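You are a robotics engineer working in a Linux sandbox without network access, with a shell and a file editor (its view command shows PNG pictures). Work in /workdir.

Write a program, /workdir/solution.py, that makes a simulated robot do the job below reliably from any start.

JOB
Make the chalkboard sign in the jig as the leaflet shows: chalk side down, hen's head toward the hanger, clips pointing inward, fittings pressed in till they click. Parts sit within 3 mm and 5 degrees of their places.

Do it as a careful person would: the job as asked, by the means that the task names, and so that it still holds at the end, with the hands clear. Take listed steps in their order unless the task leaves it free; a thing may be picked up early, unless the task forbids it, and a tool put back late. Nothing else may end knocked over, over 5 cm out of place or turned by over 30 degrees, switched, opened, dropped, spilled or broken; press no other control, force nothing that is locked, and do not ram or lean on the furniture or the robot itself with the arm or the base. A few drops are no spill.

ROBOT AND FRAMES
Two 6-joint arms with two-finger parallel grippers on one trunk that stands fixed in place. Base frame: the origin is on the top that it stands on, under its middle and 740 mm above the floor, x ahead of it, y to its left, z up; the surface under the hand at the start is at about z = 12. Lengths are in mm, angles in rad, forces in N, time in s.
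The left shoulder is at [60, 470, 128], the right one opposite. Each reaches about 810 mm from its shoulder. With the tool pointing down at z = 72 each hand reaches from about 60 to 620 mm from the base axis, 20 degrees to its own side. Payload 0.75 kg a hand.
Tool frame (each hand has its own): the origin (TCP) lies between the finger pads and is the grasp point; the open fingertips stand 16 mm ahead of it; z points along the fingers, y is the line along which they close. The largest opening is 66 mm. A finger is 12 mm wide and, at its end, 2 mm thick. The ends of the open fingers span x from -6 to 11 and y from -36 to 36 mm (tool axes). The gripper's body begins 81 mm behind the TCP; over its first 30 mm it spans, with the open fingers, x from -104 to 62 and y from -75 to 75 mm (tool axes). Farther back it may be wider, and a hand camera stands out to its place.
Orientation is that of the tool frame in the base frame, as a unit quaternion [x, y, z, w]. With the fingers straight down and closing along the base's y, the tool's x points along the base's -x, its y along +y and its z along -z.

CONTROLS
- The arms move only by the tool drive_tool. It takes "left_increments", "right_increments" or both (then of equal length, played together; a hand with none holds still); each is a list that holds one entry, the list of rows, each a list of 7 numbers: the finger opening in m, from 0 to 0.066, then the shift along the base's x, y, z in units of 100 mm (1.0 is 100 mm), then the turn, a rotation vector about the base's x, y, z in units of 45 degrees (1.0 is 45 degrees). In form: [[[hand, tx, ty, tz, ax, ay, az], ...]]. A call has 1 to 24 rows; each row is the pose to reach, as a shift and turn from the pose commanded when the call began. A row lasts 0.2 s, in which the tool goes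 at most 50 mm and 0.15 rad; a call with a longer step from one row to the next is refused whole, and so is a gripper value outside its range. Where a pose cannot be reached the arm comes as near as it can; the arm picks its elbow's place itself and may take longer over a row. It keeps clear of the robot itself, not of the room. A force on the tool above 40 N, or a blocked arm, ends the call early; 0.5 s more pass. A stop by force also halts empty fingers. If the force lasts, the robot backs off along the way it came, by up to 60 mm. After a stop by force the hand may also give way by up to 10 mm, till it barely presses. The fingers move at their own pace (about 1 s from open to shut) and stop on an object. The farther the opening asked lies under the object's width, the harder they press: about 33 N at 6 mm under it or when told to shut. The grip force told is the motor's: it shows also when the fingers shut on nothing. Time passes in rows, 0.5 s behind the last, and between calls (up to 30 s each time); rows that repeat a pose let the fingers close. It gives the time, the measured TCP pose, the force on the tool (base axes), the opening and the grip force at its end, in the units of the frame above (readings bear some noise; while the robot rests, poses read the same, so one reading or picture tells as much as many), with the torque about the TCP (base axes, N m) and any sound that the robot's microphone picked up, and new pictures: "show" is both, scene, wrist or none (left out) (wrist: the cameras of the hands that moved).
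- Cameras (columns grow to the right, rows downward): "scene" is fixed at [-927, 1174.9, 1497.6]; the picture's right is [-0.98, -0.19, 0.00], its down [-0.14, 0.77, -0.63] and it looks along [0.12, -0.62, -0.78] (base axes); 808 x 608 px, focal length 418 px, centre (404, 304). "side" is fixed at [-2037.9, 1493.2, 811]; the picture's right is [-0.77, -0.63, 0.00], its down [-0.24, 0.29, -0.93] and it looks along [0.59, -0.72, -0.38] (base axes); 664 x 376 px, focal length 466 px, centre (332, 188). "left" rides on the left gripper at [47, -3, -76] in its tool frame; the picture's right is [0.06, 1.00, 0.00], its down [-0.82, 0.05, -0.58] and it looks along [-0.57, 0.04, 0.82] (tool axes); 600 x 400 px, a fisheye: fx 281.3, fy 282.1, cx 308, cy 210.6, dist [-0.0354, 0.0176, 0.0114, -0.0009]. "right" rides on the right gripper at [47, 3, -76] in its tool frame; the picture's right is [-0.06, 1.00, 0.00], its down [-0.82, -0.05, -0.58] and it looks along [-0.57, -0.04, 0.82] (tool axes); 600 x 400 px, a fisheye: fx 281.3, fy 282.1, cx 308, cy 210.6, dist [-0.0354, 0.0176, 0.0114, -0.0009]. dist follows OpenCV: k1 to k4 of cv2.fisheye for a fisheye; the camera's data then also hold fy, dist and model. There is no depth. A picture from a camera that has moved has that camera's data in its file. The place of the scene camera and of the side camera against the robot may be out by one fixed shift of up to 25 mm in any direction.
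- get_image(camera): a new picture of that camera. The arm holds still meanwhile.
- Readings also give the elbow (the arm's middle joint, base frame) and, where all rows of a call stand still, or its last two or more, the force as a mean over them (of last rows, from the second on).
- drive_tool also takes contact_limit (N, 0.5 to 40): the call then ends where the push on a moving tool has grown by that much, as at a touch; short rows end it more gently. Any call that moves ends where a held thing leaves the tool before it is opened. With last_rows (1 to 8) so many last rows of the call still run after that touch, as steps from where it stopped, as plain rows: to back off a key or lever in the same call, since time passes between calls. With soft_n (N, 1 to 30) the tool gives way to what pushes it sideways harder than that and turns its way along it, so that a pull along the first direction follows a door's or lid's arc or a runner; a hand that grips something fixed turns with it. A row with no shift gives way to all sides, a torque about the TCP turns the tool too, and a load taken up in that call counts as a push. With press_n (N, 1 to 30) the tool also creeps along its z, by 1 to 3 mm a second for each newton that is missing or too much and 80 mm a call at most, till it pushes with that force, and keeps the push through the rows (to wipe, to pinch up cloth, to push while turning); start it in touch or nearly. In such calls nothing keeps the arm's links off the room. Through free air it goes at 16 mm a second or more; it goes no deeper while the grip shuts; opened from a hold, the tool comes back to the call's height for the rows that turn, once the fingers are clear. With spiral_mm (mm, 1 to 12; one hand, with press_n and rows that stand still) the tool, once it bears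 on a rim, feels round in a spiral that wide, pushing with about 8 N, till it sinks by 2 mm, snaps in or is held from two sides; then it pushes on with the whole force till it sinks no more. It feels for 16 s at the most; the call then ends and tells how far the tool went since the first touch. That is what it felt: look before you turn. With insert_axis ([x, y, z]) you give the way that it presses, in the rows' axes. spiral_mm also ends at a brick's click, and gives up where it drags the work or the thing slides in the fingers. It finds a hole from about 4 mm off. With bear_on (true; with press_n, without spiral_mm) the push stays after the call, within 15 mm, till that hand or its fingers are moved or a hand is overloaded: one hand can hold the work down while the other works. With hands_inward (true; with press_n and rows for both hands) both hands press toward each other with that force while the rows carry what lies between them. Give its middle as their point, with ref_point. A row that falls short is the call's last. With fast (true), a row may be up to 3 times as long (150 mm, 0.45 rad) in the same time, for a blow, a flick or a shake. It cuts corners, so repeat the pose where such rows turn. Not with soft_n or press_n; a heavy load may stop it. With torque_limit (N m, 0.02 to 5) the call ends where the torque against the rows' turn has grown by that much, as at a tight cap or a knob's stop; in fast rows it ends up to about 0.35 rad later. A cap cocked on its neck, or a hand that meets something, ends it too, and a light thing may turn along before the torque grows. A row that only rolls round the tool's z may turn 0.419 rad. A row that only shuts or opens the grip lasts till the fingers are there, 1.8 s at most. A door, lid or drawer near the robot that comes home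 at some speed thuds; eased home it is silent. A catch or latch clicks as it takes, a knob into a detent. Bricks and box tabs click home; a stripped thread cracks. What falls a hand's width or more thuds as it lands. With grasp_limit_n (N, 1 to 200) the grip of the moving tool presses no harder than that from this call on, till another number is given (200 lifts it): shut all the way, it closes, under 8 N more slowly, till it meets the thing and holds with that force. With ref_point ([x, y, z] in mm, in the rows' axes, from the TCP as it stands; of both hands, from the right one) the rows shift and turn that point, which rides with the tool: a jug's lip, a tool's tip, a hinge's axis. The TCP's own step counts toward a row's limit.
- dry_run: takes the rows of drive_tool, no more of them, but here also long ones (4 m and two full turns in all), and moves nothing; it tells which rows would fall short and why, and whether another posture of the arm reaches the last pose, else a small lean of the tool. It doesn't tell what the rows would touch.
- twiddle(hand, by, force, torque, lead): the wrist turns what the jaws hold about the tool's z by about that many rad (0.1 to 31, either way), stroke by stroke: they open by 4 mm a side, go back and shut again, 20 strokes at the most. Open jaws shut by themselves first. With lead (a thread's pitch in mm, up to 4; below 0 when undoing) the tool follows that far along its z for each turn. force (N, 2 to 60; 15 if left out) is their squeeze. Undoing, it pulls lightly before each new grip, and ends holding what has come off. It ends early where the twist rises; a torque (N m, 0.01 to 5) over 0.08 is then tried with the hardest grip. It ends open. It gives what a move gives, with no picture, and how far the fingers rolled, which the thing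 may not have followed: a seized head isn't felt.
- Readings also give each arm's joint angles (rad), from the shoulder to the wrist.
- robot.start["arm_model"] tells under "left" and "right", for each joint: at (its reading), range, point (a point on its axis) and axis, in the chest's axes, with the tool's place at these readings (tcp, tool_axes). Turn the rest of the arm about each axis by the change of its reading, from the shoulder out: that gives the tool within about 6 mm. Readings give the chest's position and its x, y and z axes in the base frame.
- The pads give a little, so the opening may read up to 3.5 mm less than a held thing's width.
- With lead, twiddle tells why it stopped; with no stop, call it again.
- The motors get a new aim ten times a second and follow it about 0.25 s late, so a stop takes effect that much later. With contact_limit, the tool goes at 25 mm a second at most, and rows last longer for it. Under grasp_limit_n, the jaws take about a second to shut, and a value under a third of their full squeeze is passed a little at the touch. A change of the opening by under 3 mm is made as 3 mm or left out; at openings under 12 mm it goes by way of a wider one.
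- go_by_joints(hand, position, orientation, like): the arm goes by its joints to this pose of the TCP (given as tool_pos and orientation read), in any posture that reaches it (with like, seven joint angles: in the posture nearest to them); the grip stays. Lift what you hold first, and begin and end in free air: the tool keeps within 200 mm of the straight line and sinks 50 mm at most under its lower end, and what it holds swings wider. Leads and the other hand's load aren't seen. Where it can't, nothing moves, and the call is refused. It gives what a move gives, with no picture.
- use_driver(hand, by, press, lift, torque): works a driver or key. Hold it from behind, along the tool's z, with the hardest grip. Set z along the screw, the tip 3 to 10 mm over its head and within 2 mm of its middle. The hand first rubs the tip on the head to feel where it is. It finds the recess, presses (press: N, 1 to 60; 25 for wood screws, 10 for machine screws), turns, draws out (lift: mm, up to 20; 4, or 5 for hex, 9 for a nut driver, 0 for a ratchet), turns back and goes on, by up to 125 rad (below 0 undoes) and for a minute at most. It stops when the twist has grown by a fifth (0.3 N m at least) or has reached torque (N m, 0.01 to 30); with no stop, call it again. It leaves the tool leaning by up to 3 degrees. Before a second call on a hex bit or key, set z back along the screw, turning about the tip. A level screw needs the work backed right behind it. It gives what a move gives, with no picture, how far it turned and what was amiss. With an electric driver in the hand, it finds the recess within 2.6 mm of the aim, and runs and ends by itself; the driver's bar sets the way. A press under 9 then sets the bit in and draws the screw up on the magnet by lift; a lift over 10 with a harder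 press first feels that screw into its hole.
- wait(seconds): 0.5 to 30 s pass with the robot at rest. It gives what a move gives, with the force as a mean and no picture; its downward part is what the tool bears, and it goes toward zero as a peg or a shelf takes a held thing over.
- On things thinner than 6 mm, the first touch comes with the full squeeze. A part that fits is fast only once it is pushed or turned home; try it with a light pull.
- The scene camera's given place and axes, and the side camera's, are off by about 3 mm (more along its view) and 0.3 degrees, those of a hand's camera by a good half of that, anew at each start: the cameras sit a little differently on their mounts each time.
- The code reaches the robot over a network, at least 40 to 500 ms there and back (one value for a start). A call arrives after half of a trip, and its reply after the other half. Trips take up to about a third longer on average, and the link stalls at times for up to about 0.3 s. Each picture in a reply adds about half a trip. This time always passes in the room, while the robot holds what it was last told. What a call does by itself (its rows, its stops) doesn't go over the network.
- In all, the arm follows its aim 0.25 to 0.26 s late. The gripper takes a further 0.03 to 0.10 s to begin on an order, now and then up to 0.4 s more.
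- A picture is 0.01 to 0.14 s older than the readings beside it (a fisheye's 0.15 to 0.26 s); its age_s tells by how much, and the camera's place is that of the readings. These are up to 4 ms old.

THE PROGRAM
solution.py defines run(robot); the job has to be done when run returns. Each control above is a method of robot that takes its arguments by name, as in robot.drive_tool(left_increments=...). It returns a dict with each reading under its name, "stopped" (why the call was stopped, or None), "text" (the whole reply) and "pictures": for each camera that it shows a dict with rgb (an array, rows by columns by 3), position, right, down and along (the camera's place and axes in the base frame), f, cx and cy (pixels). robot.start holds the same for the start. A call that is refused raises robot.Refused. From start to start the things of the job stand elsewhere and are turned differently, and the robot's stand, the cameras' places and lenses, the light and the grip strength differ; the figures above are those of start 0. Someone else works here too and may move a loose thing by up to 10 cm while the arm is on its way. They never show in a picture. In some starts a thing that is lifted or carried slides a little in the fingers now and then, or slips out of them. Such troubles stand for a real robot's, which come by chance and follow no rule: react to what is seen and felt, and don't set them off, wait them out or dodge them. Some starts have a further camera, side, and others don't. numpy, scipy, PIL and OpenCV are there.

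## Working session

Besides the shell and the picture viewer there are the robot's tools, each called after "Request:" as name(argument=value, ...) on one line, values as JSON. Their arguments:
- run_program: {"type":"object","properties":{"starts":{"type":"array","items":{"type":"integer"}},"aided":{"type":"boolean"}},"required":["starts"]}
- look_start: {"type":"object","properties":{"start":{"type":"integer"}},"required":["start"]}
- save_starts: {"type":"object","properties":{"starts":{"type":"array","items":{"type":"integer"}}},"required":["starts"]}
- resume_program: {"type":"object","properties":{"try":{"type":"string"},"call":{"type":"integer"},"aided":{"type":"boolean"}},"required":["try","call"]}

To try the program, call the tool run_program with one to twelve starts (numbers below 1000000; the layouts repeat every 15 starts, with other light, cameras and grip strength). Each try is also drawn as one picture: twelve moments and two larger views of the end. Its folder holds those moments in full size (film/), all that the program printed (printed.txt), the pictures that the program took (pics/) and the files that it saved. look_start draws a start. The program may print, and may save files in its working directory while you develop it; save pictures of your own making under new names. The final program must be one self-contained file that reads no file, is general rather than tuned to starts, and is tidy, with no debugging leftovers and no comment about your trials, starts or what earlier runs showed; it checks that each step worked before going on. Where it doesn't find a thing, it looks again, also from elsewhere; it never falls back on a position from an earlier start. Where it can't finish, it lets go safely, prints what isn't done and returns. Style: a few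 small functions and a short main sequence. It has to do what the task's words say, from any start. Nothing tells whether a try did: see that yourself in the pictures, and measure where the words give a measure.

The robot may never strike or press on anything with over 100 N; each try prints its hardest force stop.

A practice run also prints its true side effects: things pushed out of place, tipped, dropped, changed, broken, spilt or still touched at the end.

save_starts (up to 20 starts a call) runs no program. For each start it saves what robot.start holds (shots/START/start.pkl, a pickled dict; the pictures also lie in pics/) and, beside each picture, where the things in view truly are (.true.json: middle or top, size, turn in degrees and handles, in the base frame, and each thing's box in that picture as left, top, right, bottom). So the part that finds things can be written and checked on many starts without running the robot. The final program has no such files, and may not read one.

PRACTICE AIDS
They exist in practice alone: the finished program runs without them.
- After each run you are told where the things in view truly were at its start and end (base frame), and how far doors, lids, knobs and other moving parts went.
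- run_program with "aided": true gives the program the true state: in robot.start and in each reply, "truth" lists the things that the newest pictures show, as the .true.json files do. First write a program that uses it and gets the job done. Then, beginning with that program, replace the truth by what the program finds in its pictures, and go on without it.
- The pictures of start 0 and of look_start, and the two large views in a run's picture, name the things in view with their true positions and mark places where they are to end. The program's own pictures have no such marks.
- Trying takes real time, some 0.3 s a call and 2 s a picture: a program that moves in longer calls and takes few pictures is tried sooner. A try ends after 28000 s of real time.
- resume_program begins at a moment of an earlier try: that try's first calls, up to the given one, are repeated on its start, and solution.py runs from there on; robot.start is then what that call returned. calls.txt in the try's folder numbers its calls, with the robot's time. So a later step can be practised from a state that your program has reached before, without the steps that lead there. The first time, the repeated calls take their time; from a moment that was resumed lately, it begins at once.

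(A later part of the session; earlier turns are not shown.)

Request:
run_program(starts=[40,41,42,43,44,45,46,47,48,49,53,54])

```text
start 40: the program ran to its end; ended at 1912 s after 775 calls; force stops 0; side effects: none; picture: runs/044_start40/film.png
truly, at the start (base frame, mm): long rail middle [200.0, 239.0, 11.0], turned 74.0 degrees; short rail middle [306.0, 386.0, 11.0], turned -96.0 degrees; long rail middle [377.0, 377.0, 11.0], turned -91.0 degrees; hanger rail middle [502.0, 350.0, 11.0], turned 70.0 degrees; hen chalkboard middle [475.0, -285.0, 78.0], turned -90.0 degrees; bow tie joiner middle [422.0, -175.0, 11.0], turned -155.0 degrees; bow tie joiner middle [87.0, -187.0, 11.0], turned 78.0 degrees; bow tie joiner middle [363.0, -435.0, 11.0], turned 25.0 degrees; bow tie joiner middle [432.0, -377.0, 11.0], turned -45.0 degrees; retaining clip middle [107.0, -331.0, 7.0], turned 146.0 degrees; retaining clip middle [499.0, -25.0, 7.0], turned 72.0 degrees; retaining clip middle [609.0, -366.0, 7.0], turned -109.0 degrees; retaining clip middle [138.0, -132.0, 7.0], turned 71.0 degrees; picture hanger middle [210.0, -473.0, 11.0], turned 112.0 degrees; leaflet middle [630.0, 14.0, 133.0], turned -90.0 degrees; orange pumpkin slat middle [305.0, -513.0, 78.0], turned 0.0 degrees
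truly, at the end (base frame, mm): long rail middle [264.0, 30.0, 23.0], turned -90.0 degrees; short rail middle [350.0, -86.0, 23.0], turned 0.0 degrees; long rail middle [436.0, 30.0, 23.0], turned 90.0 degrees; hanger rail middle [349.0, 146.0, 23.0], turned 180.0 degrees; hen chalkboard middle [349.0, 31.0, 32.0], turned -90.0 degrees; bow tie joiner middle [434.0, 144.0, 35.0], turned -90.0 degrees; bow tie joiner middle [265.0, 144.0, 35.0], turned 1.0 degrees; bow tie joiner middle [434.0, -84.0, 35.0], turned 0.0 degrees; bow tie joiner middle [266.0, -84.0, 35.0], turned 90.0 degrees; retaining clip middle [426.0, -22.0, 36.0], turned 89.0 degrees; retaining clip middle [426.0, 82.0, 36.0], turned 89.0 degrees; retaining clip middle [274.0, 82.0, 36.0], turned -90.0 degrees; retaining clip middle [274.0, -22.0, 36.0], turned -90.0 degrees; picture hanger middle [349.0, 151.0, 35.0], turned 180.0 degrees; orange pumpkin slat middle [305.0, -513.0, 78.0], turned 0.0 degrees; cream pumpkin slat middle [305.0, -554.0, 78.0], turned 0.0 degrees
Trying the joiner again: something is in the way of the right hand.
Trying the clip again: the fingers did not shut on the clip as they should.
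Trying the hanger again: the fingers did not shut on the hanger as they should.
Trying the hanger again: the fingers do not get round the hanger.

start 41: the program ran to its end; ended at 1777 s after 679 calls; force stops 0; side effects: none; picture: runs/044_start41/film.png
truly, at the start (base frame, mm): long rail middle [280.0, 399.0, 11.0], turned -110.0 degrees; short rail middle [108.0, 241.0, 11.0], turned 95.0 degrees; long rail middle [393.0, 339.0, 11.0], turned -89.0 degrees; hanger rail middle [560.0, 317.0, 11.0], turned -128.0 degrees; hen chalkboard middle [475.0, -285.0, 78.0], turned -90.0 degrees; bow tie joiner middle [165.0, -276.0, 11.0], turned 85.0 degrees; bow tie joiner middle [304.0, -445.0, 11.0], turned 154.0 degrees; bow tie joiner middle [205.0, -27.0, 11.0], turned -113.0 degrees; bow tie joiner middle [479.0, -462.0, 11.0], turned -12.0 degrees; retaining clip middle [445.0, -160.0, 7.0], turned -19.0 degrees; retaining clip middle [439.0, -201.0, 7.0], turned 54.0 degrees; retaining clip middle [446.0, -404.0, 7.0], turned -65.0 degrees; retaining clip middle [133.0, -337.0, 7.0], turned 148.0 degrees; picture hanger middle [376.0, -285.0, 17.0], turned -90.0 degrees; leaflet middle [609.0, -67.0, 133.0], turned -89.0 degrees; orange pumpkin slat middle [305.0, -513.0, 78.0], turned 0.0 degrees
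truly, at the end (base frame, mm): long rail middle [264.0, 30.0, 23.0], turned -90.0 degrees; short rail middle [350.0, -87.0, 23.0], turned 0.0 degrees; long rail middle [436.0, 29.0, 23.0], turned 90.0 degrees; hanger rail middle [349.0, 145.0, 23.0], turned 180.0 degrees; hen chalkboard middle [350.0, 30.0, 32.0], turned -90.0 degrees; bow tie joiner middle [434.0, -85.0, 35.0], turned -1.0 degrees; bow tie joiner middle [434.0, 143.0, 35.0], turned -90.0 degrees; bow tie joiner middle [265.0, 144.0, 35.0], turned 2.0 degrees; bow tie joiner middle [266.0, -84.0, 35.0], turned 90.0 degrees; retaining clip middle [274.0, 82.0, 36.0], turned -90.0 degrees; retaining clip middle [426.0, 81.0, 36.0], turned 90.0 degrees; retaining clip middle [274.0, -22.0, 36.0], turned -90.0 degrees; retaining clip middle [426.0, -23.0, 36.0], turned 89.0 degrees; picture hanger middle [349.0, 150.0, 35.0], turned -1.0 degrees; orange pumpkin slat middle [305.0, -513.0, 78.0], turned 0.0 degrees; cream pumpkin slat middle [305.0, -554.0, 78.0], turned 0.0 degrees

start 42: the program ran to its end; ended at 1897 s after 664 calls; force stops 0; side effects: none; picture: runs/044_start42/film.png
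truly, at the start (base frame, mm): long rail middle [117.0, 232.0, 11.0], turned -92.0 degrees; short rail middle [214.0, 306.0, 11.0], turned -84.0 degrees; long rail middle [385.0, 358.0, 11.0], turned -91.0 degrees; hanger rail middle [601.0, 358.0, 11.0], turned -142.0 degrees; hen chalkboard middle [475.0, -285.0, 78.0], turned -90.0 degrees; bow tie joiner middle [270.0, -444.0, 11.0], turned -130.0 degrees; bow tie joiner middle [424.0, -344.0, 11.0], turned 30.0 degrees; bow tie joiner middle [393.0, -503.0, 11.0], turned 107.0 degrees; bow tie joiner middle [342.0, -142.0, 15.0], turned -144.0 degrees; retaining clip middle [140.0, 46.0, 7.0], turned -126.0 degrees; retaining clip middle [523.0, -11.0, 7.0], turned -53.0 degrees; retaining clip middle [422.0, -267.0, 7.0], turned -88.0 degrees; picture hanger middle [72.0, -225.0, 11.0], turned 110.0 degrees; leaflet middle [634.0, 30.0, 133.0], turned -90.0 degrees; orange pumpkin slat middle [305.0, -513.0, 78.0], turned 0.0 degrees
truly, at the end (base frame, mm): long rail middle [264.0, 29.0, 23.0], turned -90.0 degrees; short rail middle [350.0, -87.0, 23.0], turned 0.0 degrees; long rail middle [436.0, 29.0, 23.0], turned 90.0 degrees; hanger rail middle [349.0, 145.0, 23.0], turned 180.0 degrees; hen chalkboard middle [350.0, 30.0, 32.0], turned -90.0 degrees; bow tie joiner middle [265.0, 143.0, 35.0], turned 1.0 degrees; bow tie joiner middle [434.0, -85.0, 35.0], turned 0.0 degrees; bow tie joiner middle [266.0, -84.0, 36.0], turned -92.0 degrees; bow tie joiner middle [434.0, 143.0, 35.0], turned -90.0 degrees; retaining clip middle [274.0, -23.0, 36.0], turned -91.0 degrees; retaining clip middle [274.0, 81.0, 36.0], turned -90.0 degrees; retaining clip middle [426.0, 81.0, 36.0], turned 90.0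 degrees; retaining clip middle [426.0, -23.0, 36.0], turned 89.0 degrees; picture hanger middle [349.0, 150.0, 35.0], turned 180.0 degrees; orange pumpkin slat middle [305.0, -513.0, 78.0], turned 0.0 degrees; cream pumpkin slat middle [305.0, -554.0, 78.0], turned 0.0 degrees

start 43: the program ran to its end; ended at 2098 s after 779 calls; force stops 0; side effects: none; picture: runs/044_start43/film.png
truly, at the start (base frame, mm): long rail middle [261.0, 348.0, 11.0], turned -82.0 degrees; short rail middle [140.0, 257.0, 11.0], turned 115.0 degrees; long rail middle [392.0, 404.0, 11.0], turned -103.0 degrees; hanger rail middle [537.0, 423.0, 11.0], turned 95.0 degrees; hen chalkboard middle [475.0, -285.0, 78.0], turned -90.0 degrees; bow tie joiner middle [203.0, -184.0, 9.0], turned -111.0 degrees; bow tie joiner middle [408.0, -481.0, 11.0], turned -91.0 degrees; bow tie joiner middle [171.0, -35.0, 11.0], turned 34.0 degrees; bow tie joiner middle [434.0, -228.0, 11.0], turned -170.0 degrees; retaining clip middle [456.0, -140.0, 7.0], turned 63.0 degrees; retaining clip middle [86.0, -147.0, 7.0], turned 141.0 degrees; retaining clip middle [212.0, -143.0, 7.0], turned -166.0 degrees; picture hanger middle [520.0, -253.0, 11.0], turned -47.0 degrees; leaflet middle [621.0, 62.0, 133.0], turned -93.0 degrees; orange pumpkin slat middle [305.0, -513.0, 78.0], turned 0.0 degrees
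truly, at the end (base frame, mm): long rail middle [264.0, 31.0, 23.0], turned -90.0 degrees; short rail middle [350.0, -86.0, 23.0], turned 0.0 degrees; long rail middle [436.0, 29.0, 23.0], turned 90.0 degrees; hanger rail middle [349.0, 146.0, 23.0], turned 180.0 degrees; hen chalkboard middle [350.0, 31.0, 32.0], turned -90.0 degrees; bow tie joiner middle [434.0, 143.0, 35.0], turned 89.0 degrees; bow tie joiner middle [265.0, 144.0, 35.0], turned 179.0 degrees; bow tie joiner middle [434.0, -84.0, 35.0], turned 0.0 degrees; bow tie joiner middle [266.0, -83.0, 35.0], turned -90.0 degrees; retaining clip middle [426.0, -23.0, 36.0], turned 90.0 degrees; retaining clip middle [274.0, 83.0, 36.0], turned -89.0 degrees; retaining clip middle [426.0, 81.0, 36.0], turned 89.0 degrees; picture hanger middle [349.0, 151.0, 35.0], turned 180.0 degrees; orange pumpkin slat middle [305.0, -513.0, 78.0], turned 0.0 degrees; cream pumpkin slat middle [305.0, -554.0, 78.0], turned 0.0 degrees; orange pumpkin slat middle [305.0, -595.0, 78.0], turned 0.0 degrees
Trying the short rail again: something is in the way of the left hand.
Trying the short rail again: something is in the way of the left hand.

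start 44: the program ran to its end; ended at 1804 s after 717 calls; force stops 0; side effects: none; picture: runs/044_start44/film.png
truly, at the start (base frame, mm): long rail middle [201.0, 364.0, 11.0], turned -90.0 degrees; short rail middle [74.0, 216.0, 11.0], turned 67.0 degrees; long rail middle [308.0, 370.0, 11.0], turned 80.0 degrees; hanger rail middle [490.0, 381.0, 11.0], turned 133.0 degrees; hen chalkboard middle [425.0, -285.0, 78.0], turned -90.0 degrees; bow tie joiner middle [601.0, -255.0, 11.0], turned 14.0 degrees; bow tie joiner middle [156.0, 61.0, 11.0], turned -134.0 degrees; bow tie joiner middle [373.0, -382.0, 9.0], turned 152.0 degrees; retaining clip middle [431.0, -159.0, 7.0], turned -125.0 degrees; retaining clip middle [457.0, -74.0, 7.0], turned -4.0 degrees; picture hanger middle [9.0, -99.0, 11.0], turned 1.0 degrees; orange pumpkin slat middle [255.0, -509.0, 78.0], turned 0.0 degrees; cream pumpkin slat middle [255.0, -554.0, 78.0], turned 0.0 degrees; orange pumpkin slat middle [255.0, -595.0, 78.0], turned 0.0 degrees; threaded post middle [375.0, -650.0, 83.0], turned -90.0 degrees; cream pumpkin slat middle [255.0, -636.0, 78.0], turned 0.0 degrees
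truly, at the end (base frame, mm): long rail middle [214.0, 30.0, 23.0], turned -90.0 degrees; short rail middle [300.0, -86.0, 23.0], turned 0.0 degrees; long rail middle [386.0, 29.0, 23.0], turned 90.0 degrees; hanger rail middle [300.0, 146.0, 23.0], turned 180.0 degrees; hen chalkboard middle [300.0, 30.0, 32.0], turned -90.0 degrees; bow tie joiner middle [216.0, -84.0, 35.0], turned 88.0 degrees; bow tie joiner middle [384.0, -84.0, 35.0], turned 179.0 degrees; bow tie joiner middle [384.0, 143.0, 35.0], turned -90.0 degrees; bow tie joiner middle [216.0, 144.0, 35.0], turned 0.0 degrees; retaining clip middle [376.0, -23.0, 36.0], turned 90.0 degrees; retaining clip middle [376.0, 82.0, 36.0], turned 90.0 degrees; retaining clip middle [224.0, 82.0, 36.0], turned -90.0 degrees; retaining clip middle [224.0, -22.0, 36.0], turned -90.0 degrees; picture hanger middle [300.0, 151.0, 35.0], turned 0.0 degrees; orange pumpkin slat middle [255.0, -509.0, 78.0], turned 0.0 degrees; cream pumpkin slat middle [255.0, -554.0, 78.0], turned 0.0 degrees
Trying the chalkboard again: the chalkboard is not where it was.
Trying the clip again: the clip is not where it was.
Trying the clip again: the clip is not where it was.

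start 45: the program ran to its end; ended at 2772 s after 1108 calls; force stops 0; side effects: none; picture: runs/044_start45/film.png
truly, at the start (base frame, mm): long rail middle [203.0, 437.0, 11.0], turned 91.0 degrees; short rail middle [560.0, 490.0, 11.0], turned -105.0 degrees; long rail middle [345.0, 469.0, 11.0], turned -78.0 degrees; hanger rail middle [465.0, 405.0, 11.0], turned -87.0 degrees; hen chalkboard middle [475.0, -185.0, 78.0], turned -90.0 degrees; bow tie joiner middle [168.0, 118.0, 11.0], turned 172.0 degrees; bow tie joiner middle [201.0, -307.0, 11.0], turned 153.0 degrees; bow tie joiner middle [102.0, -245.0, 11.0], turned 71.0 degrees; bow tie joiner middle [393.0, -370.0, 11.0], turned 75.0 degrees; retaining clip middle [170.0, -176.0, 7.0], turned 88.0 degrees; retaining clip middle [427.0, -246.0, 7.0], turned -25.0 degrees; retaining clip middle [425.0, -169.0, 7.0], turned -53.0 degrees; retaining clip middle [600.0, -115.0, 7.0], turned 79.0 degrees; picture hanger middle [491.0, -48.0, 11.0], turned -172.0 degrees; leaflet middle [634.0, 130.0, 133.0], turned -90.0 degrees; orange pumpkin slat middle [305.0, -413.0, 78.0], turned 0.0 degrees
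truly, at the end (base frame, mm): long rail middle [264.0, 130.0, 23.0], turned -90.0 degrees; short rail middle [350.0, 14.0, 23.0], turned 0.0 degrees; long rail middle [436.0, 129.0, 23.0], turned 90.0 degrees; hanger rail middle [349.0, 246.0, 23.0], turned 180.0 degrees; hen chalkboard middle [350.0, 130.0, 32.0], turned -90.0 degrees; bow tie joiner middle [265.0, 244.0, 35.0], turned 0.0 degrees; bow tie joiner middle [434.0, 15.0, 35.0], turned 0.0 degrees; bow tie joiner middle [266.0, 16.0, 35.0], turned 91.0 degrees; bow tie joiner middle [434.0, 243.0, 35.0], turned 89.0 degrees; retaining clip middle [274.0, 182.0, 36.0], turned -90.0 degrees; retaining clip middle [426.0, 182.0, 36.0], turned 90.0 degrees; retaining clip middle [274.0, 78.0, 36.0], turned -90.0 degrees; retaining clip middle [426.0, 78.0, 36.0], turned 90.0 degrees; picture hanger middle [349.0, 251.0, 35.0], turned 180.0 degrees; orange pumpkin slat middle [305.0, -495.0, 78.0], turned 0.0 degrees; cream pumpkin slat middle [305.0, -536.0, 78.0], turned 0.0 degrees
Trying the long rail again: the long rail is not where it was.
Trying the joiner again: the right arm was stopped (stopped in row 13 (right hand): the held thing left the tool; the commanded pose is now the measured one).
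Trying the joiner again: something is in the way of the right hand.

start 46: the program ran to its end; ended at 1961 s after 679 calls; force stops 0; side effects: none; picture: runs/044_start46/film.png
truly, at the start (base frame, mm): long rail middle [172.0, 251.0, 11.0], turned 88.0 degrees; short rail middle [257.0, 324.0, 11.0], turned -102.0 degrees; long rail middle [401.0, 362.0, 11.0], turned -92.0 degrees; hanger rail middle [481.0, 297.0, 11.0], turned 94.0 degrees; hen chalkboard middle [475.0, -285.0, 78.0], turned -90.0 degrees; bow tie joiner middle [429.0, -226.0, 11.0], turned -67.0 degrees; bow tie joiner middle [433.0, -449.0, 11.0], turned 129.0 degrees; bow tie joiner middle [184.0, -20.0, 11.0], turned -64.0 degrees; bow tie joiner middle [599.0, -338.0, 11.0], turned -136.0 degrees; retaining clip middle [276.0, -463.0, 7.0], turned -176.0 degrees; retaining clip middle [108.0, -235.0, 7.0], turned 66.0 degrees; retaining clip middle [631.0, -239.0, 7.0], turned -141.0 degrees; retaining clip middle [109.0, -174.0, 7.0], turned 100.0 degrees; picture hanger middle [420.0, -304.0, 13.0], turned -16.0 degrees; leaflet middle [634.0, 30.0, 133.0], turned -90.0 degrees; orange pumpkin slat middle [305.0, -513.0, 78.0], turned 0.0 degrees
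truly, at the end (base frame, mm): long rail middle [264.0, 30.0, 23.0], turned -90.0 degrees; short rail middle [350.0, -86.0, 23.0], turned 0.0 degrees; long rail middle [436.0, 29.0, 23.0], turned 90.0 degrees; hanger rail middle [349.0, 146.0, 23.0], turned 180.0 degrees; hen chalkboard middle [349.0, 31.0, 32.0], turned -90.0 degrees; bow tie joiner middle [265.0, -84.0, 35.0], turned 90.0 degrees; bow tie joiner middle [265.0, 144.0, 35.0], turned 0.0 degrees; bow tie joiner middle [434.0, 143.0, 35.0], turned 91.0 degrees; bow tie joiner middle [434.0, -84.0, 35.0], turned -1.0 degrees; retaining clip middle [274.0, 82.0, 36.0], turned -91.0 degrees; retaining clip middle [426.0, 81.0, 36.0], turned 90.0 degrees; retaining clip middle [426.0, -23.0, 36.0], turned 90.0 degrees; retaining clip middle [274.0, -22.0, 36.0], turned -90.0 degrees; picture hanger middle [349.0, 151.0, 35.0], turned 0.0 degrees; orange pumpkin slat middle [305.0, -513.0, 78.0], turned 0.0 degrees; cream pumpkin slat middle [305.0, -554.0, 78.0], turned 0.0 degrees
Trying the clip again: something is in the way of the right hand.

start 47: the program ran to its end; ended at 13957 s after 7498 calls; force stops 0; side effects: none; picture: runs/044_start47/film.png
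truly, at the start (base frame, mm): long rail middle [248.0, 367.0, 11.0], turned -88.0 degrees; short rail middle [78.0, 216.0, 11.0], turned 138.0 degrees; long rail middle [344.0, 341.0, 11.0], turned -80.0 degrees; hanger rail middle [593.0, 361.0, 11.0], turned 3.0 degrees; hen chalkboard middle [475.0, -285.0, 78.0], turned -90.0 degrees; bow tie joiner middle [409.0, -146.0, 9.0], turned 127.0 degrees; bow tie joiner middle [322.0, -424.0, 11.0], turned 140.0 degrees; bow tie joiner middle [122.0, -9.0, 11.0], turned 1.0 degrees; bow tie joiner middle [195.0, -282.0, 11.0], turned 35.0 degrees; retaining clip middle [598.0, -183.0, 7.0], turned 127.0 degrees; retaining clip middle [282.0, -136.0, 7.0], turned -65.0 degrees; retaining clip middle [184.0, -44.0, 7.0], turned 42.0 degrees; retaining clip middle [241.0, -449.0, 16.0], turned 3.0 degrees; picture hanger middle [484.0, -150.0, 11.0], turned -132.0 degrees; leaflet middle [619.0, 59.0, 133.0], turned -88.0 degrees; orange pumpkin slat middle [305.0, -513.0, 78.0], turned 0.0 degrees
truly, at the end (base frame, mm): long rail middle [264.0, 31.0, 23.0], turned -90.0 degrees; short rail middle [350.0, -86.0, 23.0], turned 0.0 degrees; long rail middle [436.0, 30.0, 23.0], turned 90.0 degrees; hanger rail middle [350.0, 146.0, 23.0], turned 180.0 degrees; hen chalkboard middle [349.0, 31.0, 32.0], turned -90.0 degrees; bow tie joiner middle [266.0, -83.0, 35.0], turned 90.0 degrees; bow tie joiner middle [434.0, -84.0, 35.0], turned 180.0 degrees; bow tie joiner middle [434.0, 144.0, 35.0], turned -89.0 degrees; bow tie joiner middle [266.0, 144.0, 35.0], turned -180.0 degrees; retaining clip middle [426.0, 82.0, 36.0], turned 90.0 degrees; retaining clip middle [282.0, -136.0, 7.0], turned -65.0 degrees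; retaining clip middle [274.0, 83.0, 36.0], turned -90.0 degrees; retaining clip middle [426.0, -22.0, 36.0], turned 90.0 degrees; picture hanger middle [484.0, -150.0, 11.0], turned -132.0 degrees; orange pumpkin slat middle [305.0, -513.0, 78.0], turned 0.0 degrees; cream pumpkin slat middle [305.0, -554.0, 78.0], turned 0.0 degrees
ng the clip again: operands could not be broadcast together with shapes (244,1,6) (0,) .
Trying the clip again: operands could not be broadcast together with shapes (244,1,6) (0,) .
Trying the clip again: operands could not be broadcast together with shapes (244,1,6) (0,) .
Trying the clip again: operands could not be broadcast together with shapes (244,1,6) (0,) .
Trying the clip again: operands could not be broadcast together with shapes (244,1,6) (0,) .
Trying the clip again: operands could not be broadcast together with shapes (244,1,6) (0,) .
Trying the clip again: operands could not be broadcast together with shapes (244,1,6) (0,) .
Trying the clip again: operands could not be broadcast together with shapes (244,1,6) (0,) .
Trying the clip again: operands could not be broadcast together with shapes (244,1,6) (0,) .
Trying the clip again: operands could not be broadcast together with shapes (244,1,6) (0,) .
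Trying the clip again: operands could not be broadcast together with shapes (244,1,6) (0,) .
Trying the clip again: operands could not be broadcast together with shapes (244,1,6) (0,) .
Trying the clip again: operands could not be broadcast together with shapes (244,1,6) (0,) .
Trying the clip again: operands could not be broadcast together with shapes (244,1,6) (0,) .
Trying the clip again: operands could not be broadcast together with shapes (244,1,6) (0,) .
Trying the clip again: operands could not be broadcast together with shapes (244,1,6) (0,) .
Trying the clip again: operands could not be broadcast together with shapes (244,1,6) (0,) .
Trying the clip again: operands could not be broadcast together with shapes (244,1,6) (0,) .
Trying the clip again: operands could not be broadcast together with shapes (244,1,6) (0,) .
Trying the clip again: operands could not be broadcast together with shapes (244,1,6) (0,) .
Trying the clip again: operands could not be broadcast together with shapes (244,1,6) (0,) .
Trying the clip again: operands could not be broadcast together with shapes (244,1,6) (0,) .
Trying the clip again: operands could not be broadcast together with shapes (244,1,6) (0,) .
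Trying the clip again: operands could not be broadcast together with shapes (244,1,6) (0,) .
Trying the clip again: operands could not be broadcast together with shapes (244,1,6) (0,) .
Trying the clip again: operands could not be broadcast together with shapes (244,1,6) (0,) .
Not finished, as a clip does not go into its place. Still to be fitted: clip, hanger.

start 48: the program ran to its end; ended at 1689 s after 636 calls; force stops 0; side effects: none; picture: runs/044_start48/film.png
truly, at the start (base frame, mm): long rail middle [46.0, 234.0, 11.0], turned 57.0 degrees; short rail middle [237.0, 401.0, 11.0], turned 86.0 degrees; long rail middle [331.0, 379.0, 11.0], turned -89.0 degrees; hanger rail middle [507.0, 340.0, 11.0], turned 12.0 degrees; hen chalkboard middle [425.0, -285.0, 78.0], turned -90.0 degrees; bow tie joiner middle [340.0, -142.0, 15.0], turned -114.0 degrees; bow tie joiner middle [90.0, -300.0, 11.0], turned 42.0 degrees; bow tie joiner middle [472.0, -324.0, 11.0], turned -29.0 degrees; bow tie joiner middle [132.0, -20.0, 11.0], turned -140.0 degrees; retaining clip middle [562.0, -263.0, 7.0], turned -76.0 degrees; retaining clip middle [366.0, -365.0, 7.0], turned -156.0 degrees; retaining clip middle [490.0, -202.0, 7.0], turned 81.0 degrees; retaining clip middle [155.0, -350.0, 7.0], turned 76.0 degrees; picture hanger middle [64.0, -208.0, 11.0], turned -39.0 degrees; leaflet middle [566.0, 44.0, 133.0], turned -87.0 degrees; orange pumpkin slat middle [255.0, -520.0, 78.0], turned 0.0 degrees
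truly, at the end (base frame, mm): long rail middle [214.0, 31.0, 23.0], turned -90.0 degrees; short rail middle [299.0, -86.0, 23.0], turned 0.0 degrees; long rail middle [386.0, 30.0, 23.0], turned 90.0 degrees; hanger rail middle [299.0, 146.0, 23.0], turned 180.0 degrees; hen chalkboard middle [299.0, 30.0, 32.0], turned -90.0 degrees; bow tie joiner middle [383.0, -84.0, 35.0], turned 179.0 degrees; bow tie joiner middle [215.0, -83.0, 35.0], turned -92.0 degrees; bow tie joiner middle [215.0, 144.0, 35.0], turned 180.0 degrees; bow tie joiner middle [384.0, 144.0, 35.0], turned -88.0 degrees; retaining clip middle [224.0, -22.0, 36.0], turned -91.0 degrees; retaining clip middle [376.0, 82.0, 36.0], turned 90.0 degrees; retaining clip middle [224.0, 82.0, 36.0], turned -90.0 degrees; retaining clip middle [376.0, -22.0, 36.0], turned 90.0 degrees; picture hanger middle [300.0, 151.0, 35.0], turned 0.0 degrees; orange pumpkin slat middle [255.0, -520.0, 78.0], turned 0.0 degrees; cream pumpkin slat middle [255.0, -554.0, 78.0], turned 0.0 degrees
Trying the clip again: the clip is not where it was.

start 49: the program ran to its end; ended at 13955 s after 8006 calls; force stops 0; side effects: none; picture: runs/044_start49/film.png
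truly, at the start (base frame, mm): long rail middle [276.0, 380.0, 11.0], turned 103.0 degrees; short rail middle [77.0, 228.0, 11.0], turned 133.0 degrees; long rail middle [399.0, 380.0, 11.0], turned -90.0 degrees; hanger rail middle [528.0, 387.0, 11.0], turned -67.0 degrees; hen chalkboard middle [475.0, -285.0, 78.0], turned -90.0 degrees; bow tie joiner middle [183.0, -161.0, 11.0], turned 100.0 degrees; bow tie joiner middle [92.0, -86.0, 11.0], turned -69.0 degrees; bow tie joiner middle [407.0, -135.0, 11.0], turned -56.0 degrees; bow tie joiner middle [81.0, -209.0, 11.0], turned -174.0 degrees; retaining clip middle [345.0, -132.0, 7.0], turned -123.0 degrees; retaining clip middle [542.0, -338.0, 7.0], turned 11.0 degrees; retaining clip middle [665.0, -217.0, 7.0], turned -92.0 degrees; retaining clip middle [100.0, -271.0, 7.0], turned 20.0 degrees; picture hanger middle [111.0, -11.0, 11.0], turned -137.0 degrees; leaflet middle [615.0, 43.0, 133.0], turned -90.0 degrees
truly, at the end (base frame, mm): long rail middle [436.0, 30.0, 23.0], turned 90.0 degrees; short rail middle [351.0, -86.0, 23.0], turned 0.0 degrees; long rail middle [264.0, 29.0, 23.0], turned -90.0 degrees; hanger rail middle [349.0, 146.0, 23.0], turned -180.0 degrees; hen chalkboard middle [475.0, -285.0, 78.0], turned -90.0 degrees; bow tie joiner middle [104.0, 367.0, 11.0], turned 82.0 degrees; bow tie joiner middle [435.0, -84.0, 35.0], turned 180.0 degrees; bow tie joiner middle [266.0, -85.0, 35.0], turned 89.0 degrees; bow tie joiner middle [265.0, 143.0, 35.0], turned 0.0 degrees; retaining clip middle [345.0, -132.0, 7.0], turned -123.0 degrees; retaining clip middle [542.0, -338.0, 7.0], turned 11.0 degrees; retaining clip middle [100.0, -271.0, 7.0], turned 20.0 degrees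; picture hanger middle [111.0, -11.0, 11.0], turned -137.0 degrees; orange pumpkin slat middle [305.0, -513.0, 78.0], turned 0.0 degrees; cream pumpkin slat middle [305.0, -554.0, 78.0], turned 0.0 degrees; orange pumpkin slat middle [305.0, -595.0, 78.0], turned 0.0 degrees
(256,1,6) (0,) .
Trying the joiner again: operands could not be broadcast together with shapes (256,1,6) (0,) .
Trying the joiner again: operands could not be broadcast together with shapes (256,1,6) (0,) .
Trying the joiner again: operands could not be broadcast together with shapes (256,1,6) (0,) .
Trying the joiner again: operands could not be broadcast together with shapes (256,1,6) (0,) .
Trying the joiner again: operands could not be broadcast together with shapes (256,1,6) (0,) .
Trying the joiner again: operands could not be broadcast together with shapes (256,1,6) (0,) .
Trying the joiner again: operands could not be broadcast together with shapes (256,1,6) (0,) .
Trying the joiner again: operands could not be broadcast together with shapes (256,1,6) (0,) .
Trying the joiner again: operands could not be broadcast together with shapes (256,1,6) (0,) .
Trying the joiner again: operands could not be broadcast together with shapes (256,1,6) (0,) .
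Trying the joiner again: operands could not be broadcast together with shapes (256,1,6) (0,) .
Trying the joiner again: operands could not be broadcast together with shapes (256,1,6) (0,) .
Trying the joiner again: operands could not be broadcast together with shapes (256,1,6) (0,) .
Trying the joiner again: operands could not be broadcast together with shapes (256,1,6) (0,) .
Trying the joiner again: operands could not be broadcast together with shapes (256,1,6) (0,) .
Trying the joiner again: operands could not be broadcast together with shapes (256,1,6) (0,) .
Trying the joiner again: operands could not be broadcast together with shapes (256,1,6) (0,) .
Trying the joiner again: operands could not be broadcast together with shapes (256,1,6) (0,) .
Trying the joiner again: operands could not be broadcast together with shapes (256,1,6) (0,) .
Trying the joiner again: operands could not be broadcast together with shapes (256,1,6) (0,) .
Trying the joiner again: operands could not be broadcast together with shapes (256,1,6) (0,) .
Trying the joiner again: operands could not be broadcast together with shapes (256,1,6) (0,) .
Trying the joiner again: operands could not be broadcast together with shapes (256,1,6) (0,) .
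Trying the joiner again: operands could not be broadcast together with shapes (256,1,6) (0,) .
Trying the joiner again: operands could not be broadcast together with shapes (256,1,6) (0,) .
Not finished, as a joiner does not go into its place. Still to be fitted: joiner, chalkboard, clip, hanger.

start 53: the program ran to its end; ended at 13029 s after 6577 calls; force stops 15, the hardest at 51 N; side effects: none; picture: runs/044_start53/film.png
truly, at the start (base frame, mm): long rail middle [205.0, 519.0, 11.0], turned -88.0 degrees; short rail middle [359.0, 516.0, 11.0], turned -98.0 degrees; long rail middle [511.0, 547.0, 11.0], turned -61.0 degrees; hanger rail middle [6.0, 249.0, 11.0], turned 66.0 degrees; hen chalkboard middle [425.0, -135.0, 78.0], turned -90.0 degrees; bow tie joiner middle [154.0, 18.0, 11.0], turned -21.0 degrees; bow tie joiner middle [386.0, -25.0, 11.0], turned 86.0 degrees; retaining clip middle [420.0, -296.0, 7.0], turned -169.0 degrees; retaining clip middle [380.0, -169.0, 7.0], turned 4.0 degrees; picture hanger middle [503.0, -247.0, 11.0], turned -145.0 degrees; threaded post middle [375.0, -500.0, 83.0], turned -90.0 degrees; orange pumpkin slat middle [256.0, -451.0, 78.0], turned 0.0 degrees; cream pumpkin slat middle [255.0, -486.0, 78.0], turned 0.0 degrees; orange pumpkin slat middle [255.0, -527.0, 78.0], turned 0.0 degrees; cream pumpkin slat middle [255.0, -404.0, 78.0], turned 0.0 degrees; pumpkin stem middle [400.0, -590.0, 24.0], turned -90.0 degrees
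truly, at the end (base frame, mm): long rail middle [214.0, 180.0, 23.0], turned -90.0 degrees; short rail middle [359.0, 516.0, 11.0], turned -98.0 degrees; long rail middle [103.0, 169.0, 17.0], turned -124.0 degrees; hanger rail middle [6.0, 249.0, 11.0], turned 66.0 degrees; hen chalkboard middle [425.0, -135.0, 78.0], turned -90.0 degrees; bow tie joiner middle [154.0, 18.0, 11.0], turned -21.0 degrees; bow tie joiner middle [386.0, -25.0, 11.0], turned 86.0 degrees; retaining clip middle [52.0, 200.0, 7.0], turned 61.0 degrees; retaining clip middle [28.0, 185.0, 7.0], turned -171.0 degrees; retaining clip middle [420.0, -296.0, 7.0], turned -169.0 degrees; retaining clip middle [380.0, -169.0, 7.0], turned 4.0 degrees; threaded post middle [375.0, -500.0, 83.0], turned -90.0 degrees; cream pumpkin slat middle [255.0, -486.0, 78.0], turned 0.0 degrees; orange pumpkin slat middle [255.0, -527.0, 78.0], turned 0.0 degrees; orange pumpkin slat middle [256.0, -451.0, 78.0], turned 0.0 degrees; cream pumpkin slat middle [255.0, -404.0, 78.0], turned 0.0 degrees
h shapes (77,1,6) (0,) .
Trying the long rail again: operands could not be broadcast together with shapes (77,1,6) (0,) .
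Trying the long rail again: operands could not be broadcast together with shapes (77,1,6) (0,) .
Trying the long rail again: operands could not be broadcast together with shapes (77,1,6) (0,) .
Trying the long rail again: operands could not be broadcast together with shapes (77,1,6) (0,) .
Trying the long rail again: operands could not be broadcast together with shapes (77,1,6) (0,) .
Trying the long rail again: operands could not be broadcast together with shapes (77,1,6) (0,) .
Trying the long rail again: operands could not be broadcast together with shapes (77,1,6) (0,) .
Trying the long rail again: operands could not be broadcast together with shapes (77,1,6) (0,) .
Trying the long rail again: operands could not be broadcast together with shapes (77,1,6) (0,) .
Trying the long rail again: operands could not be broadcast together with shapes (77,1,6) (0,) .
Trying the long rail again: operands could not be broadcast together with shapes (77,1,6) (0,) .
Trying the long rail again: operands could not be broadcast together with shapes (77,1,6) (0,) .
Trying the long rail again: operands could not be broadcast together with shapes (77,1,6) (0,) .
Trying the long rail again: operands could not be broadcast together with shapes (77,1,6) (0,) .
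Trying the long rail again: operands could not be broadcast together with shapes (77,1,6) (0,) .
Trying the long rail again: operands could not be broadcast together with shapes (77,1,6) (0,) .
Trying the long rail again: operands could not be broadcast together with shapes (77,1,6) (0,) .
Trying the long rail again: operands could not be broadcast together with shapes (77,1,6) (0,) .
Trying the long rail again: operands could not be broadcast together with shapes (77,1,6) (0,) .
Trying the long rail again: operands could not be broadcast together with shapes (77,1,6) (0,) .
Trying the long rail again: operands could not be broadcast together with shapes (77,1,6) (0,) .
Trying the long rail again: operands could not be broadcast together with shapes (77,1,6) (0,) .
Trying the long rail again: operands could not be broadcast together with shapes (77,1,6) (0,) .
Trying the long rail again: operands could not be broadcast together with shapes (77,1,6) (0,) .
Not finished, as a long rail does not go into its place. Still to be fitted: long rail, hanger rail, short rail, joiner, chalkboard, clip, hanger.

start 54: the program ran to its end; ended at 2012 s after 778 calls; force stops 0; side effects: none; picture: runs/044_start54/film.png
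truly, at the start (base frame, mm): long rail middle [59.0, 222.0, 11.0], turned 64.0 degrees; short rail middle [223.0, 301.0, 11.0], turned -110.0 degrees; long rail middle [387.0, 355.0, 11.0], turned -90.0 degrees; hanger rail middle [444.0, 305.0, 11.0], turned -91.0 degrees; hen chalkboard middle [475.0, -285.0, 78.0], turned -90.0 degrees; bow tie joiner middle [212.0, -141.0, 11.0], turned -53.0 degrees; bow tie joiner middle [118.0, -280.0, 11.0], turned 77.0 degrees; bow tie joiner middle [392.0, -427.0, 13.0], turned -138.0 degrees; bow tie joiner middle [191.0, -402.0, 11.0], turned -120.0 degrees; retaining clip middle [276.0, -141.0, 7.0], turned 160.0 degrees; retaining clip middle [455.0, -157.0, 12.0], turned -150.0 degrees; retaining clip middle [413.0, -275.0, 7.0], turned 147.0 degrees; picture hanger middle [270.0, -463.0, 11.0], turned -43.0 degrees; leaflet middle [593.0, 81.0, 133.0], turned -92.0 degrees; orange pumpkin slat middle [305.0, -513.0, 78.0], turned 0.0 degrees; cream pumpkin slat middle [305.0, -554.0, 78.0], turned 0.0 degrees
truly, at the end (base frame, mm): long rail middle [264.0, 30.0, 23.0], turned -90.0 degrees; short rail middle [350.0, -86.0, 23.0], turned 0.0 degrees; long rail middle [436.0, 30.0, 23.0], turned 90.0 degrees; hanger rail middle [350.0, 146.0, 23.0], turned -180.0 degrees; hen chalkboard middle [350.0, 30.0, 32.0], turned -90.0 degrees; bow tie joiner middle [434.0, -85.0, 35.0], turned 1.0 degrees; bow tie joiner middle [266.0, 144.0, 35.0], turned -180.0 degrees; bow tie joiner middle [434.0, 144.0, 35.0], turned 90.0 degrees; bow tie joiner middle [266.0, -84.0, 35.0], turned -90.0 degrees; retaining clip middle [274.0, 82.0, 36.0], turned -90.0 degrees; retaining clip middle [274.0, -22.0, 36.0], turned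 -91.0 degrees; retaining clip middle [426.0, 81.0, 37.0], turned 90.0 degrees; retaining clip middle [426.0, -22.0, 36.0], turned 89.0 degrees; picture hanger middle [350.0, 151.0, 35.0], turned -180.0 degrees; orange pumpkin slat middle [305.0, -513.0, 78.0], turned 0.0 degrees; cream pumpkin slat middle [305.0, -554.0, 78.0], turned 0.0 degrees
```

```bash
cd /workdir; pkill -f "mem.log" ; for p in $(ps -eo pid,ppid,cmd | awk '/sleep 20/ && !/awk/{print $2}'); do ps -o pid,cmd -p $p | tail -1 | cut -c1-100; done; sort -k2 -n /tmp/mem.log | tail -1; for d in runs/044*; do echo $d $(tail -1 $d/dbg.txt | cut -d' ' -f1,2) snaps $(grep -c snap $d/dbg.txt); done
```

```text
20079 bash /dev/fd/3
13:25:43 2846 1138 11.43
runs/044_start40 [773 3337s/295] snaps 9
runs/044_start41 [676 3115s/278] snaps 9
runs/044_start42 [661 3247s/250] snaps 9
runs/044_start43 [777 3644s/316] snaps 9
runs/044_start44 [715 3164s/282] snaps 9
runs/044_start45 [1106 4955s/454] snaps 9
runs/044_start46 [677 3260s/236] snaps 9
runs/044_start47 [7496 22861s/1199] snaps 7
runs/044_start48 [633 3122s/291] snaps 9
runs/044_start49 [8004 23150s/1261] snaps 3
runs/044_start53 [6575 20561s/1341] snaps 0
runs/044_start54 [775 3614s/299] snaps 9
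```

```bash
cd /workdir; for s in 47 49; do echo == $s; n=$(grep -n -m1 "operands" runs/044_start$s/dbg.txt | cut -d: -f1); head -$n runs/044_start$s/dbg.txt | grep -v "settle\|approach" | tail -14 | cut -c1-190; done
```

```text
== 47
[536 2568s/217] examine clip <[193.1 -42.9   7.1] [ -60.2   90.  -154.7]> 0.62 [-0.36 -0.13 -0.35 -4.66 -3.23  0.83]
[536 2568s/217] misfit 124.11 -15.21
[536 2576s/225] plan clip 5.43 1.80 0 2 0 16 1.69 lean (55.00 35.00) [0. 0. 0.] <[266.1  84.6  34. ] [-89.7   0.    0. ]>
[538 2587s/225] take [ 0.06 -2.51  0.03  0.01  0.03 -1.32] 0.66
[544 2598s/225] gripped 16 14.80 32.50 [-0.38  0.39  0.32 -0.08 -0.08  0.16]
[545 2601s/225] CHECKPOINT
[548 2615s/226] hold [-0.78 -0.08  0.   -0.02  0.8   0.21] 0.50 14.80
[548 2615s/226] holes [-0.25 -0.25] [1.28] pitch 0.00
[551 2628s/226] fed True [0. 0. 0.] [-0.09  0.58  3.81 -0.42 -0.28  0.22] (-0.20 0.00 2.80)
[552 2632s/226] press 8 [-0.13  0.58  0.63 -0.36 -0.38  0.06] (-1.20 -0.60 13.70) 14.80
[553 2637s/226] NOTE heard: snap
[553 2637s/226] press 17 [ 0.07  0.49 -0.35 -0.19 -0.47  0.34] (3.30 -3.50 18.10) 14.80
[556 2645s/226] CHECKPOINT
[604 2809s/230] TROUBLE operands could not be broadcast together with shapes (244,1,6) (0,) 
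== 49
[390 1861s/165] holes [-1.5   0.75] [-0.75  0.25] [0.96 0.79] pitch 23.83
[396 1881s/165] fed False [0.   0.   2.12] [ 0.26  1.54  7.61  0.44 -0.17 -0.09] (-1.30 3.70 12.00)
[399 1889s/166] hold [-0.29  0.01 -0.26 -0.01  0.27  0.06] 0.65 12.00
[399 1889s/166] holes [-1.    0.25] [-0.25  0.25] [0.91 0.91] pitch 23.47
[403 1902s/166] fed True [0.   0.   1.28] [ 0.39 -0.57  4.24  0.25  0.33 -0.03] (0.00 -2.00 2.80)
[404 1906s/166] press 8 [-0.7  -0.48  0.03  0.53  0.08  0.96] (-0.50 -4.40 8.40) 12.00
[405 1910s/166] press 17 [-0.89 -0.58 -0.21  1.   -0.1   1.  ] (-1.60 -3.20 17.30) 12.00
[406 1914s/166] press 24 [-1.25 -0.46  0.    1.56 -0.39  0.92] (5.90 18.40 26.90) 12.00
[413 1929s/166] regripped 12.00 (-0.90 -3.20 3.60)
[414 1932s/166] press 8 [-0.8  -0.7  -0.46  0.08 -0.09 -0.1 ] (-1.10 -4.50 11.30) 12.00
[415 1935s/166] NOTE heard: snap
[415 1935s/166] press 17 [-1.06 -0.9  -1.6   0.02 -0.24 -0.13] (2.10 11.80 21.30) 12.00
[418 1941s/166] CHECKPOINT
[468 2078s/174] TROUBLE operands could not be broadcast together with shapes (256,1,6) (0,) 
```

```bash
cd /workdir; s=53; n=$(grep -n -m1 "operands" runs/044_start$s/dbg.txt | cut -d: -f1); head -$n runs/044_start$s/dbg.txt | grep -v "settle\|approach\|spot" | tail -n +8 | cut -c1-190 | head -50; grep -c "NOTE.*stopped" runs/044_start53/dbg.txt; grep "NOTE" runs/044_start53/dbg.txt | cut -c1-150 | head -8
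```

```text
[74 374s/29] large long rail 1.33 0.64 [-0.33  1.57 -0.01] <[-94.4 338.1  -0. ] [-88.4  -0.   -0. ]>
[74 385s/31] large long rail 1.11 0.75 [ 0.61 -4.17 -0.01] <[210.7 366.3  -0. ] [-60.4  -0.    0. ]>
[74 395s/32] large short rail 1.33 0.72 [ 1.31 -0.23 -0.02] <[ 59.2 335.2  -0. ] [-97.4   0.    0. ]>
[74 406s/34] large short rail 1.06 0.69 [-4.75 -1.18  0.03] <[-292.7   68.7   -0. ] [65.6 -0.   0. ]>
[74 575s/70] CHECKPOINT
[83 632s/72] hen 0 [nan nan nan]
[83 632s/72] hen 23 [428.56 -62.79 105.13]
[92 668s/75] examine long rail <[509.2 552.3  -0.9] [-60.1  -0.2   0.2]> 0.84 [ 0.62  0.46 -0.86 -0.1  -0.29 -0.02]
[92 668s/75] misfit 523.76 -12.39
[92 669s/75] plan long rail 1.70 1.60 0 2 0 37.80 0.00 lean (0.31 0.00) [0. 0. 0.] <[214.7 183.6  12. ] [-89.6   0.    0. ]>
[95 682s/75] take [ 0.31  0.5   0.11  0.06  0.02 -0.13] 0.77
[101 695s/76] gripped 37.80 37.70 33.00 [ 1.42  1.32  1.34 -0.    0.05 -0.16]
[102 698s/76] CHECKPOINT
[104 712s/76] NOTE stopped in row 10 (left hand): the held thing left the tool; the commanded pose is now the measured one
[104 712s/76] TROUBLE the left arm was stopped (stopped in row 10 (left hand): the held thing left the tool; the commanded pose is now the measured one)
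[106 716s/76] CHECKPOINT
[113 746s/79] examine short rail <[205.9 207.7  14.7] [-102.3   -2.6    0.2]> 0.05 [-12.21  20.    -7.46  -2.61   1.68 -12.43]
[123 797s/84] large long rail 0.98 0.26 [0.59 2.85 0.02] <[-147.8   -0.3    0. ] [53. -0. -0.]>
[129 833s/87] examine short rail <[191.4 229.2  13.9] [52.2 -6.5 -4.1]> 0.36 [38.79 46.39 13.92  2.73 -7.21 -1.42]
[135 861s/90] examine long rail <[203.7 521.9  -1.2] [-87.8   0.   -0. ]> 0.83 [-0.02  0.33 -1.18  0.01  0.04  0.17]
[135 861s/90] misfit 339.14 -13.14
[135 861s/90] plan long rail 2.10 1.94 0 2 0 37.80 0.33 lean (14.99 15.00) [0. 0. 0.] <[214.7 183.6  12. ] [-89.6   0.    0. ]>
[137 872s/91] take [ 0.13 -0.05  0.07 -0.03 -0.01 -0.15] 0.79
[140 880s/91] gripped 37.80 37.70 32.70 [ 0.12  0.68  0.04 -0.38  0.16  0.06]
[141 883s/91] CHECKPOINT
[143 895s/91] hold [-0.68 -0.4   1.1  -0.06 -0.18 -0.32] 0.71 37.70
[145 905s/92] NOTE stopped in row 9 (left hand): the force on the tool passed its limit at 40 N (the readings are from after the stop); the commanded pose is now the measured one
[145 905s/92] TROUBLE the left arm was stopped (stopped in row 9 (left hand): the force on the tool passed its limit at 40 N (the readings are from after the stop); the commanded pose is now
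[147 911s/92] CHECKPOINT
[149 918s/92] hold [-4.22 -0.3   3.   -0.2  -9.31  0.22] 0.36 37.70
[151 927s/92] NOTE stopped in row 6 (left hand): the force on the tool passed its limit at 40 N (the readings are from after the stop); the commanded pose is now the measured one
[151 927s/92] TROUBLE the left arm was stopped (stopped in row 6 (left hand): the force on the tool passed its limit at 40 N (the readings are from after the stop); the commanded pose is now
[153 932s/92] CHECKPOINT
[155 939s/93] hold [-4.8  -0.42  6.24 -0.34 -3.8   1.47] 0.29 37.70
[159 960s/93] NOTE stopped in row 10 (left hand): the force on the tool passed its limit at 51 N (the readings are from after the stop); the commanded pose is now the measured one
[159 960s/93] TROUBLE the left arm was stopped (stopped in row 10 (left hand): the force on the tool passed its limit at 51 N (the readings are from after the stop); the commanded pose is no
[161 965s/93] CHECKPOINT
[163 974s/93] hold [-4.01 -0.24  3.72 -0.19 -8.39  0.65] 0.43 37.70
[169 991s/93] CHECKPOINT
[176 1017s/96] examine long rail <[204.  521.6  -1.2] [-87.3  -0.3  -0. ]> 0.87 [-0.95 -0.32  2.12 -0.34  0.16  0.93]
[176 1017s/96] misfit 339.13 -12.34
[176 1018s/96] plan long rail 2.16 1.95 0 2 0 37.80 0.17 lean (25.35 25.00) [0. 0. 0.] <[214.7 183.6  12. ] [-89.6   0.    0. ]>
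[179 1031s/97] take [-0.04  0.39  0.13  0.11 -0.   -0.11] 0.79
[184 1043s/97] gripped 37.80 37.70 33.20 [ 0.21  1.02  0.35  0.26 -0.01  0.31]
[185 1047s/97] CHECKPOINT
[188 1065s/97] hold [-0.81 -0.03  1.78 -0.02 -2.17 -0.12] 0.73 37.40
[190 1075s/98] TROUBLE something is in the way of the left hand
[192 1082s/98] CHECKPOINT
[194 1089s/98] hold [ -4.47   0.01   2.94  -0.32 -12.07   0.87] 0.49 38.00
[196 1107s/98] TROUBLE something is in the way of the left hand
18
[104 712s/76] NOTE stopped in row 10 (left hand): the held thing left the tool; the commanded pose is now the measured one
[145 905s/92] NOTE stopped in row 9 (left hand): the force on the tool passed its limit at 40 N (the readings are from after the stop); the commanded 
[151 927s/92] NOTE stopped in row 6 (left hand): the force on the tool passed its limit at 40 N (the readings are from after the stop); the commanded 
[159 960s/93] NOTE stopped in row 10 (left hand): the force on the tool passed its limit at 51 N (the readings are from after the stop); the commanded
[232 1304s/104] NOTE stopped in row 10 (left hand): the force on the tool passed its limit at 40 N (the readings are from after the stop); the command
[252 1420s/105] NOTE stopped in row 4 (left hand): the force on the tool passed its limit at 40 N (the readings are from after the stop); the commande
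[277 1506s/110] NOTE stopped in row 5 (left hand): the held thing left the tool; the commanded pose is now the measured one
[301 1582s/114] NOTE stopped in row 11 (left hand): the force on the tool passed its limit at 44 N (the readings are from after the stop); the command
```

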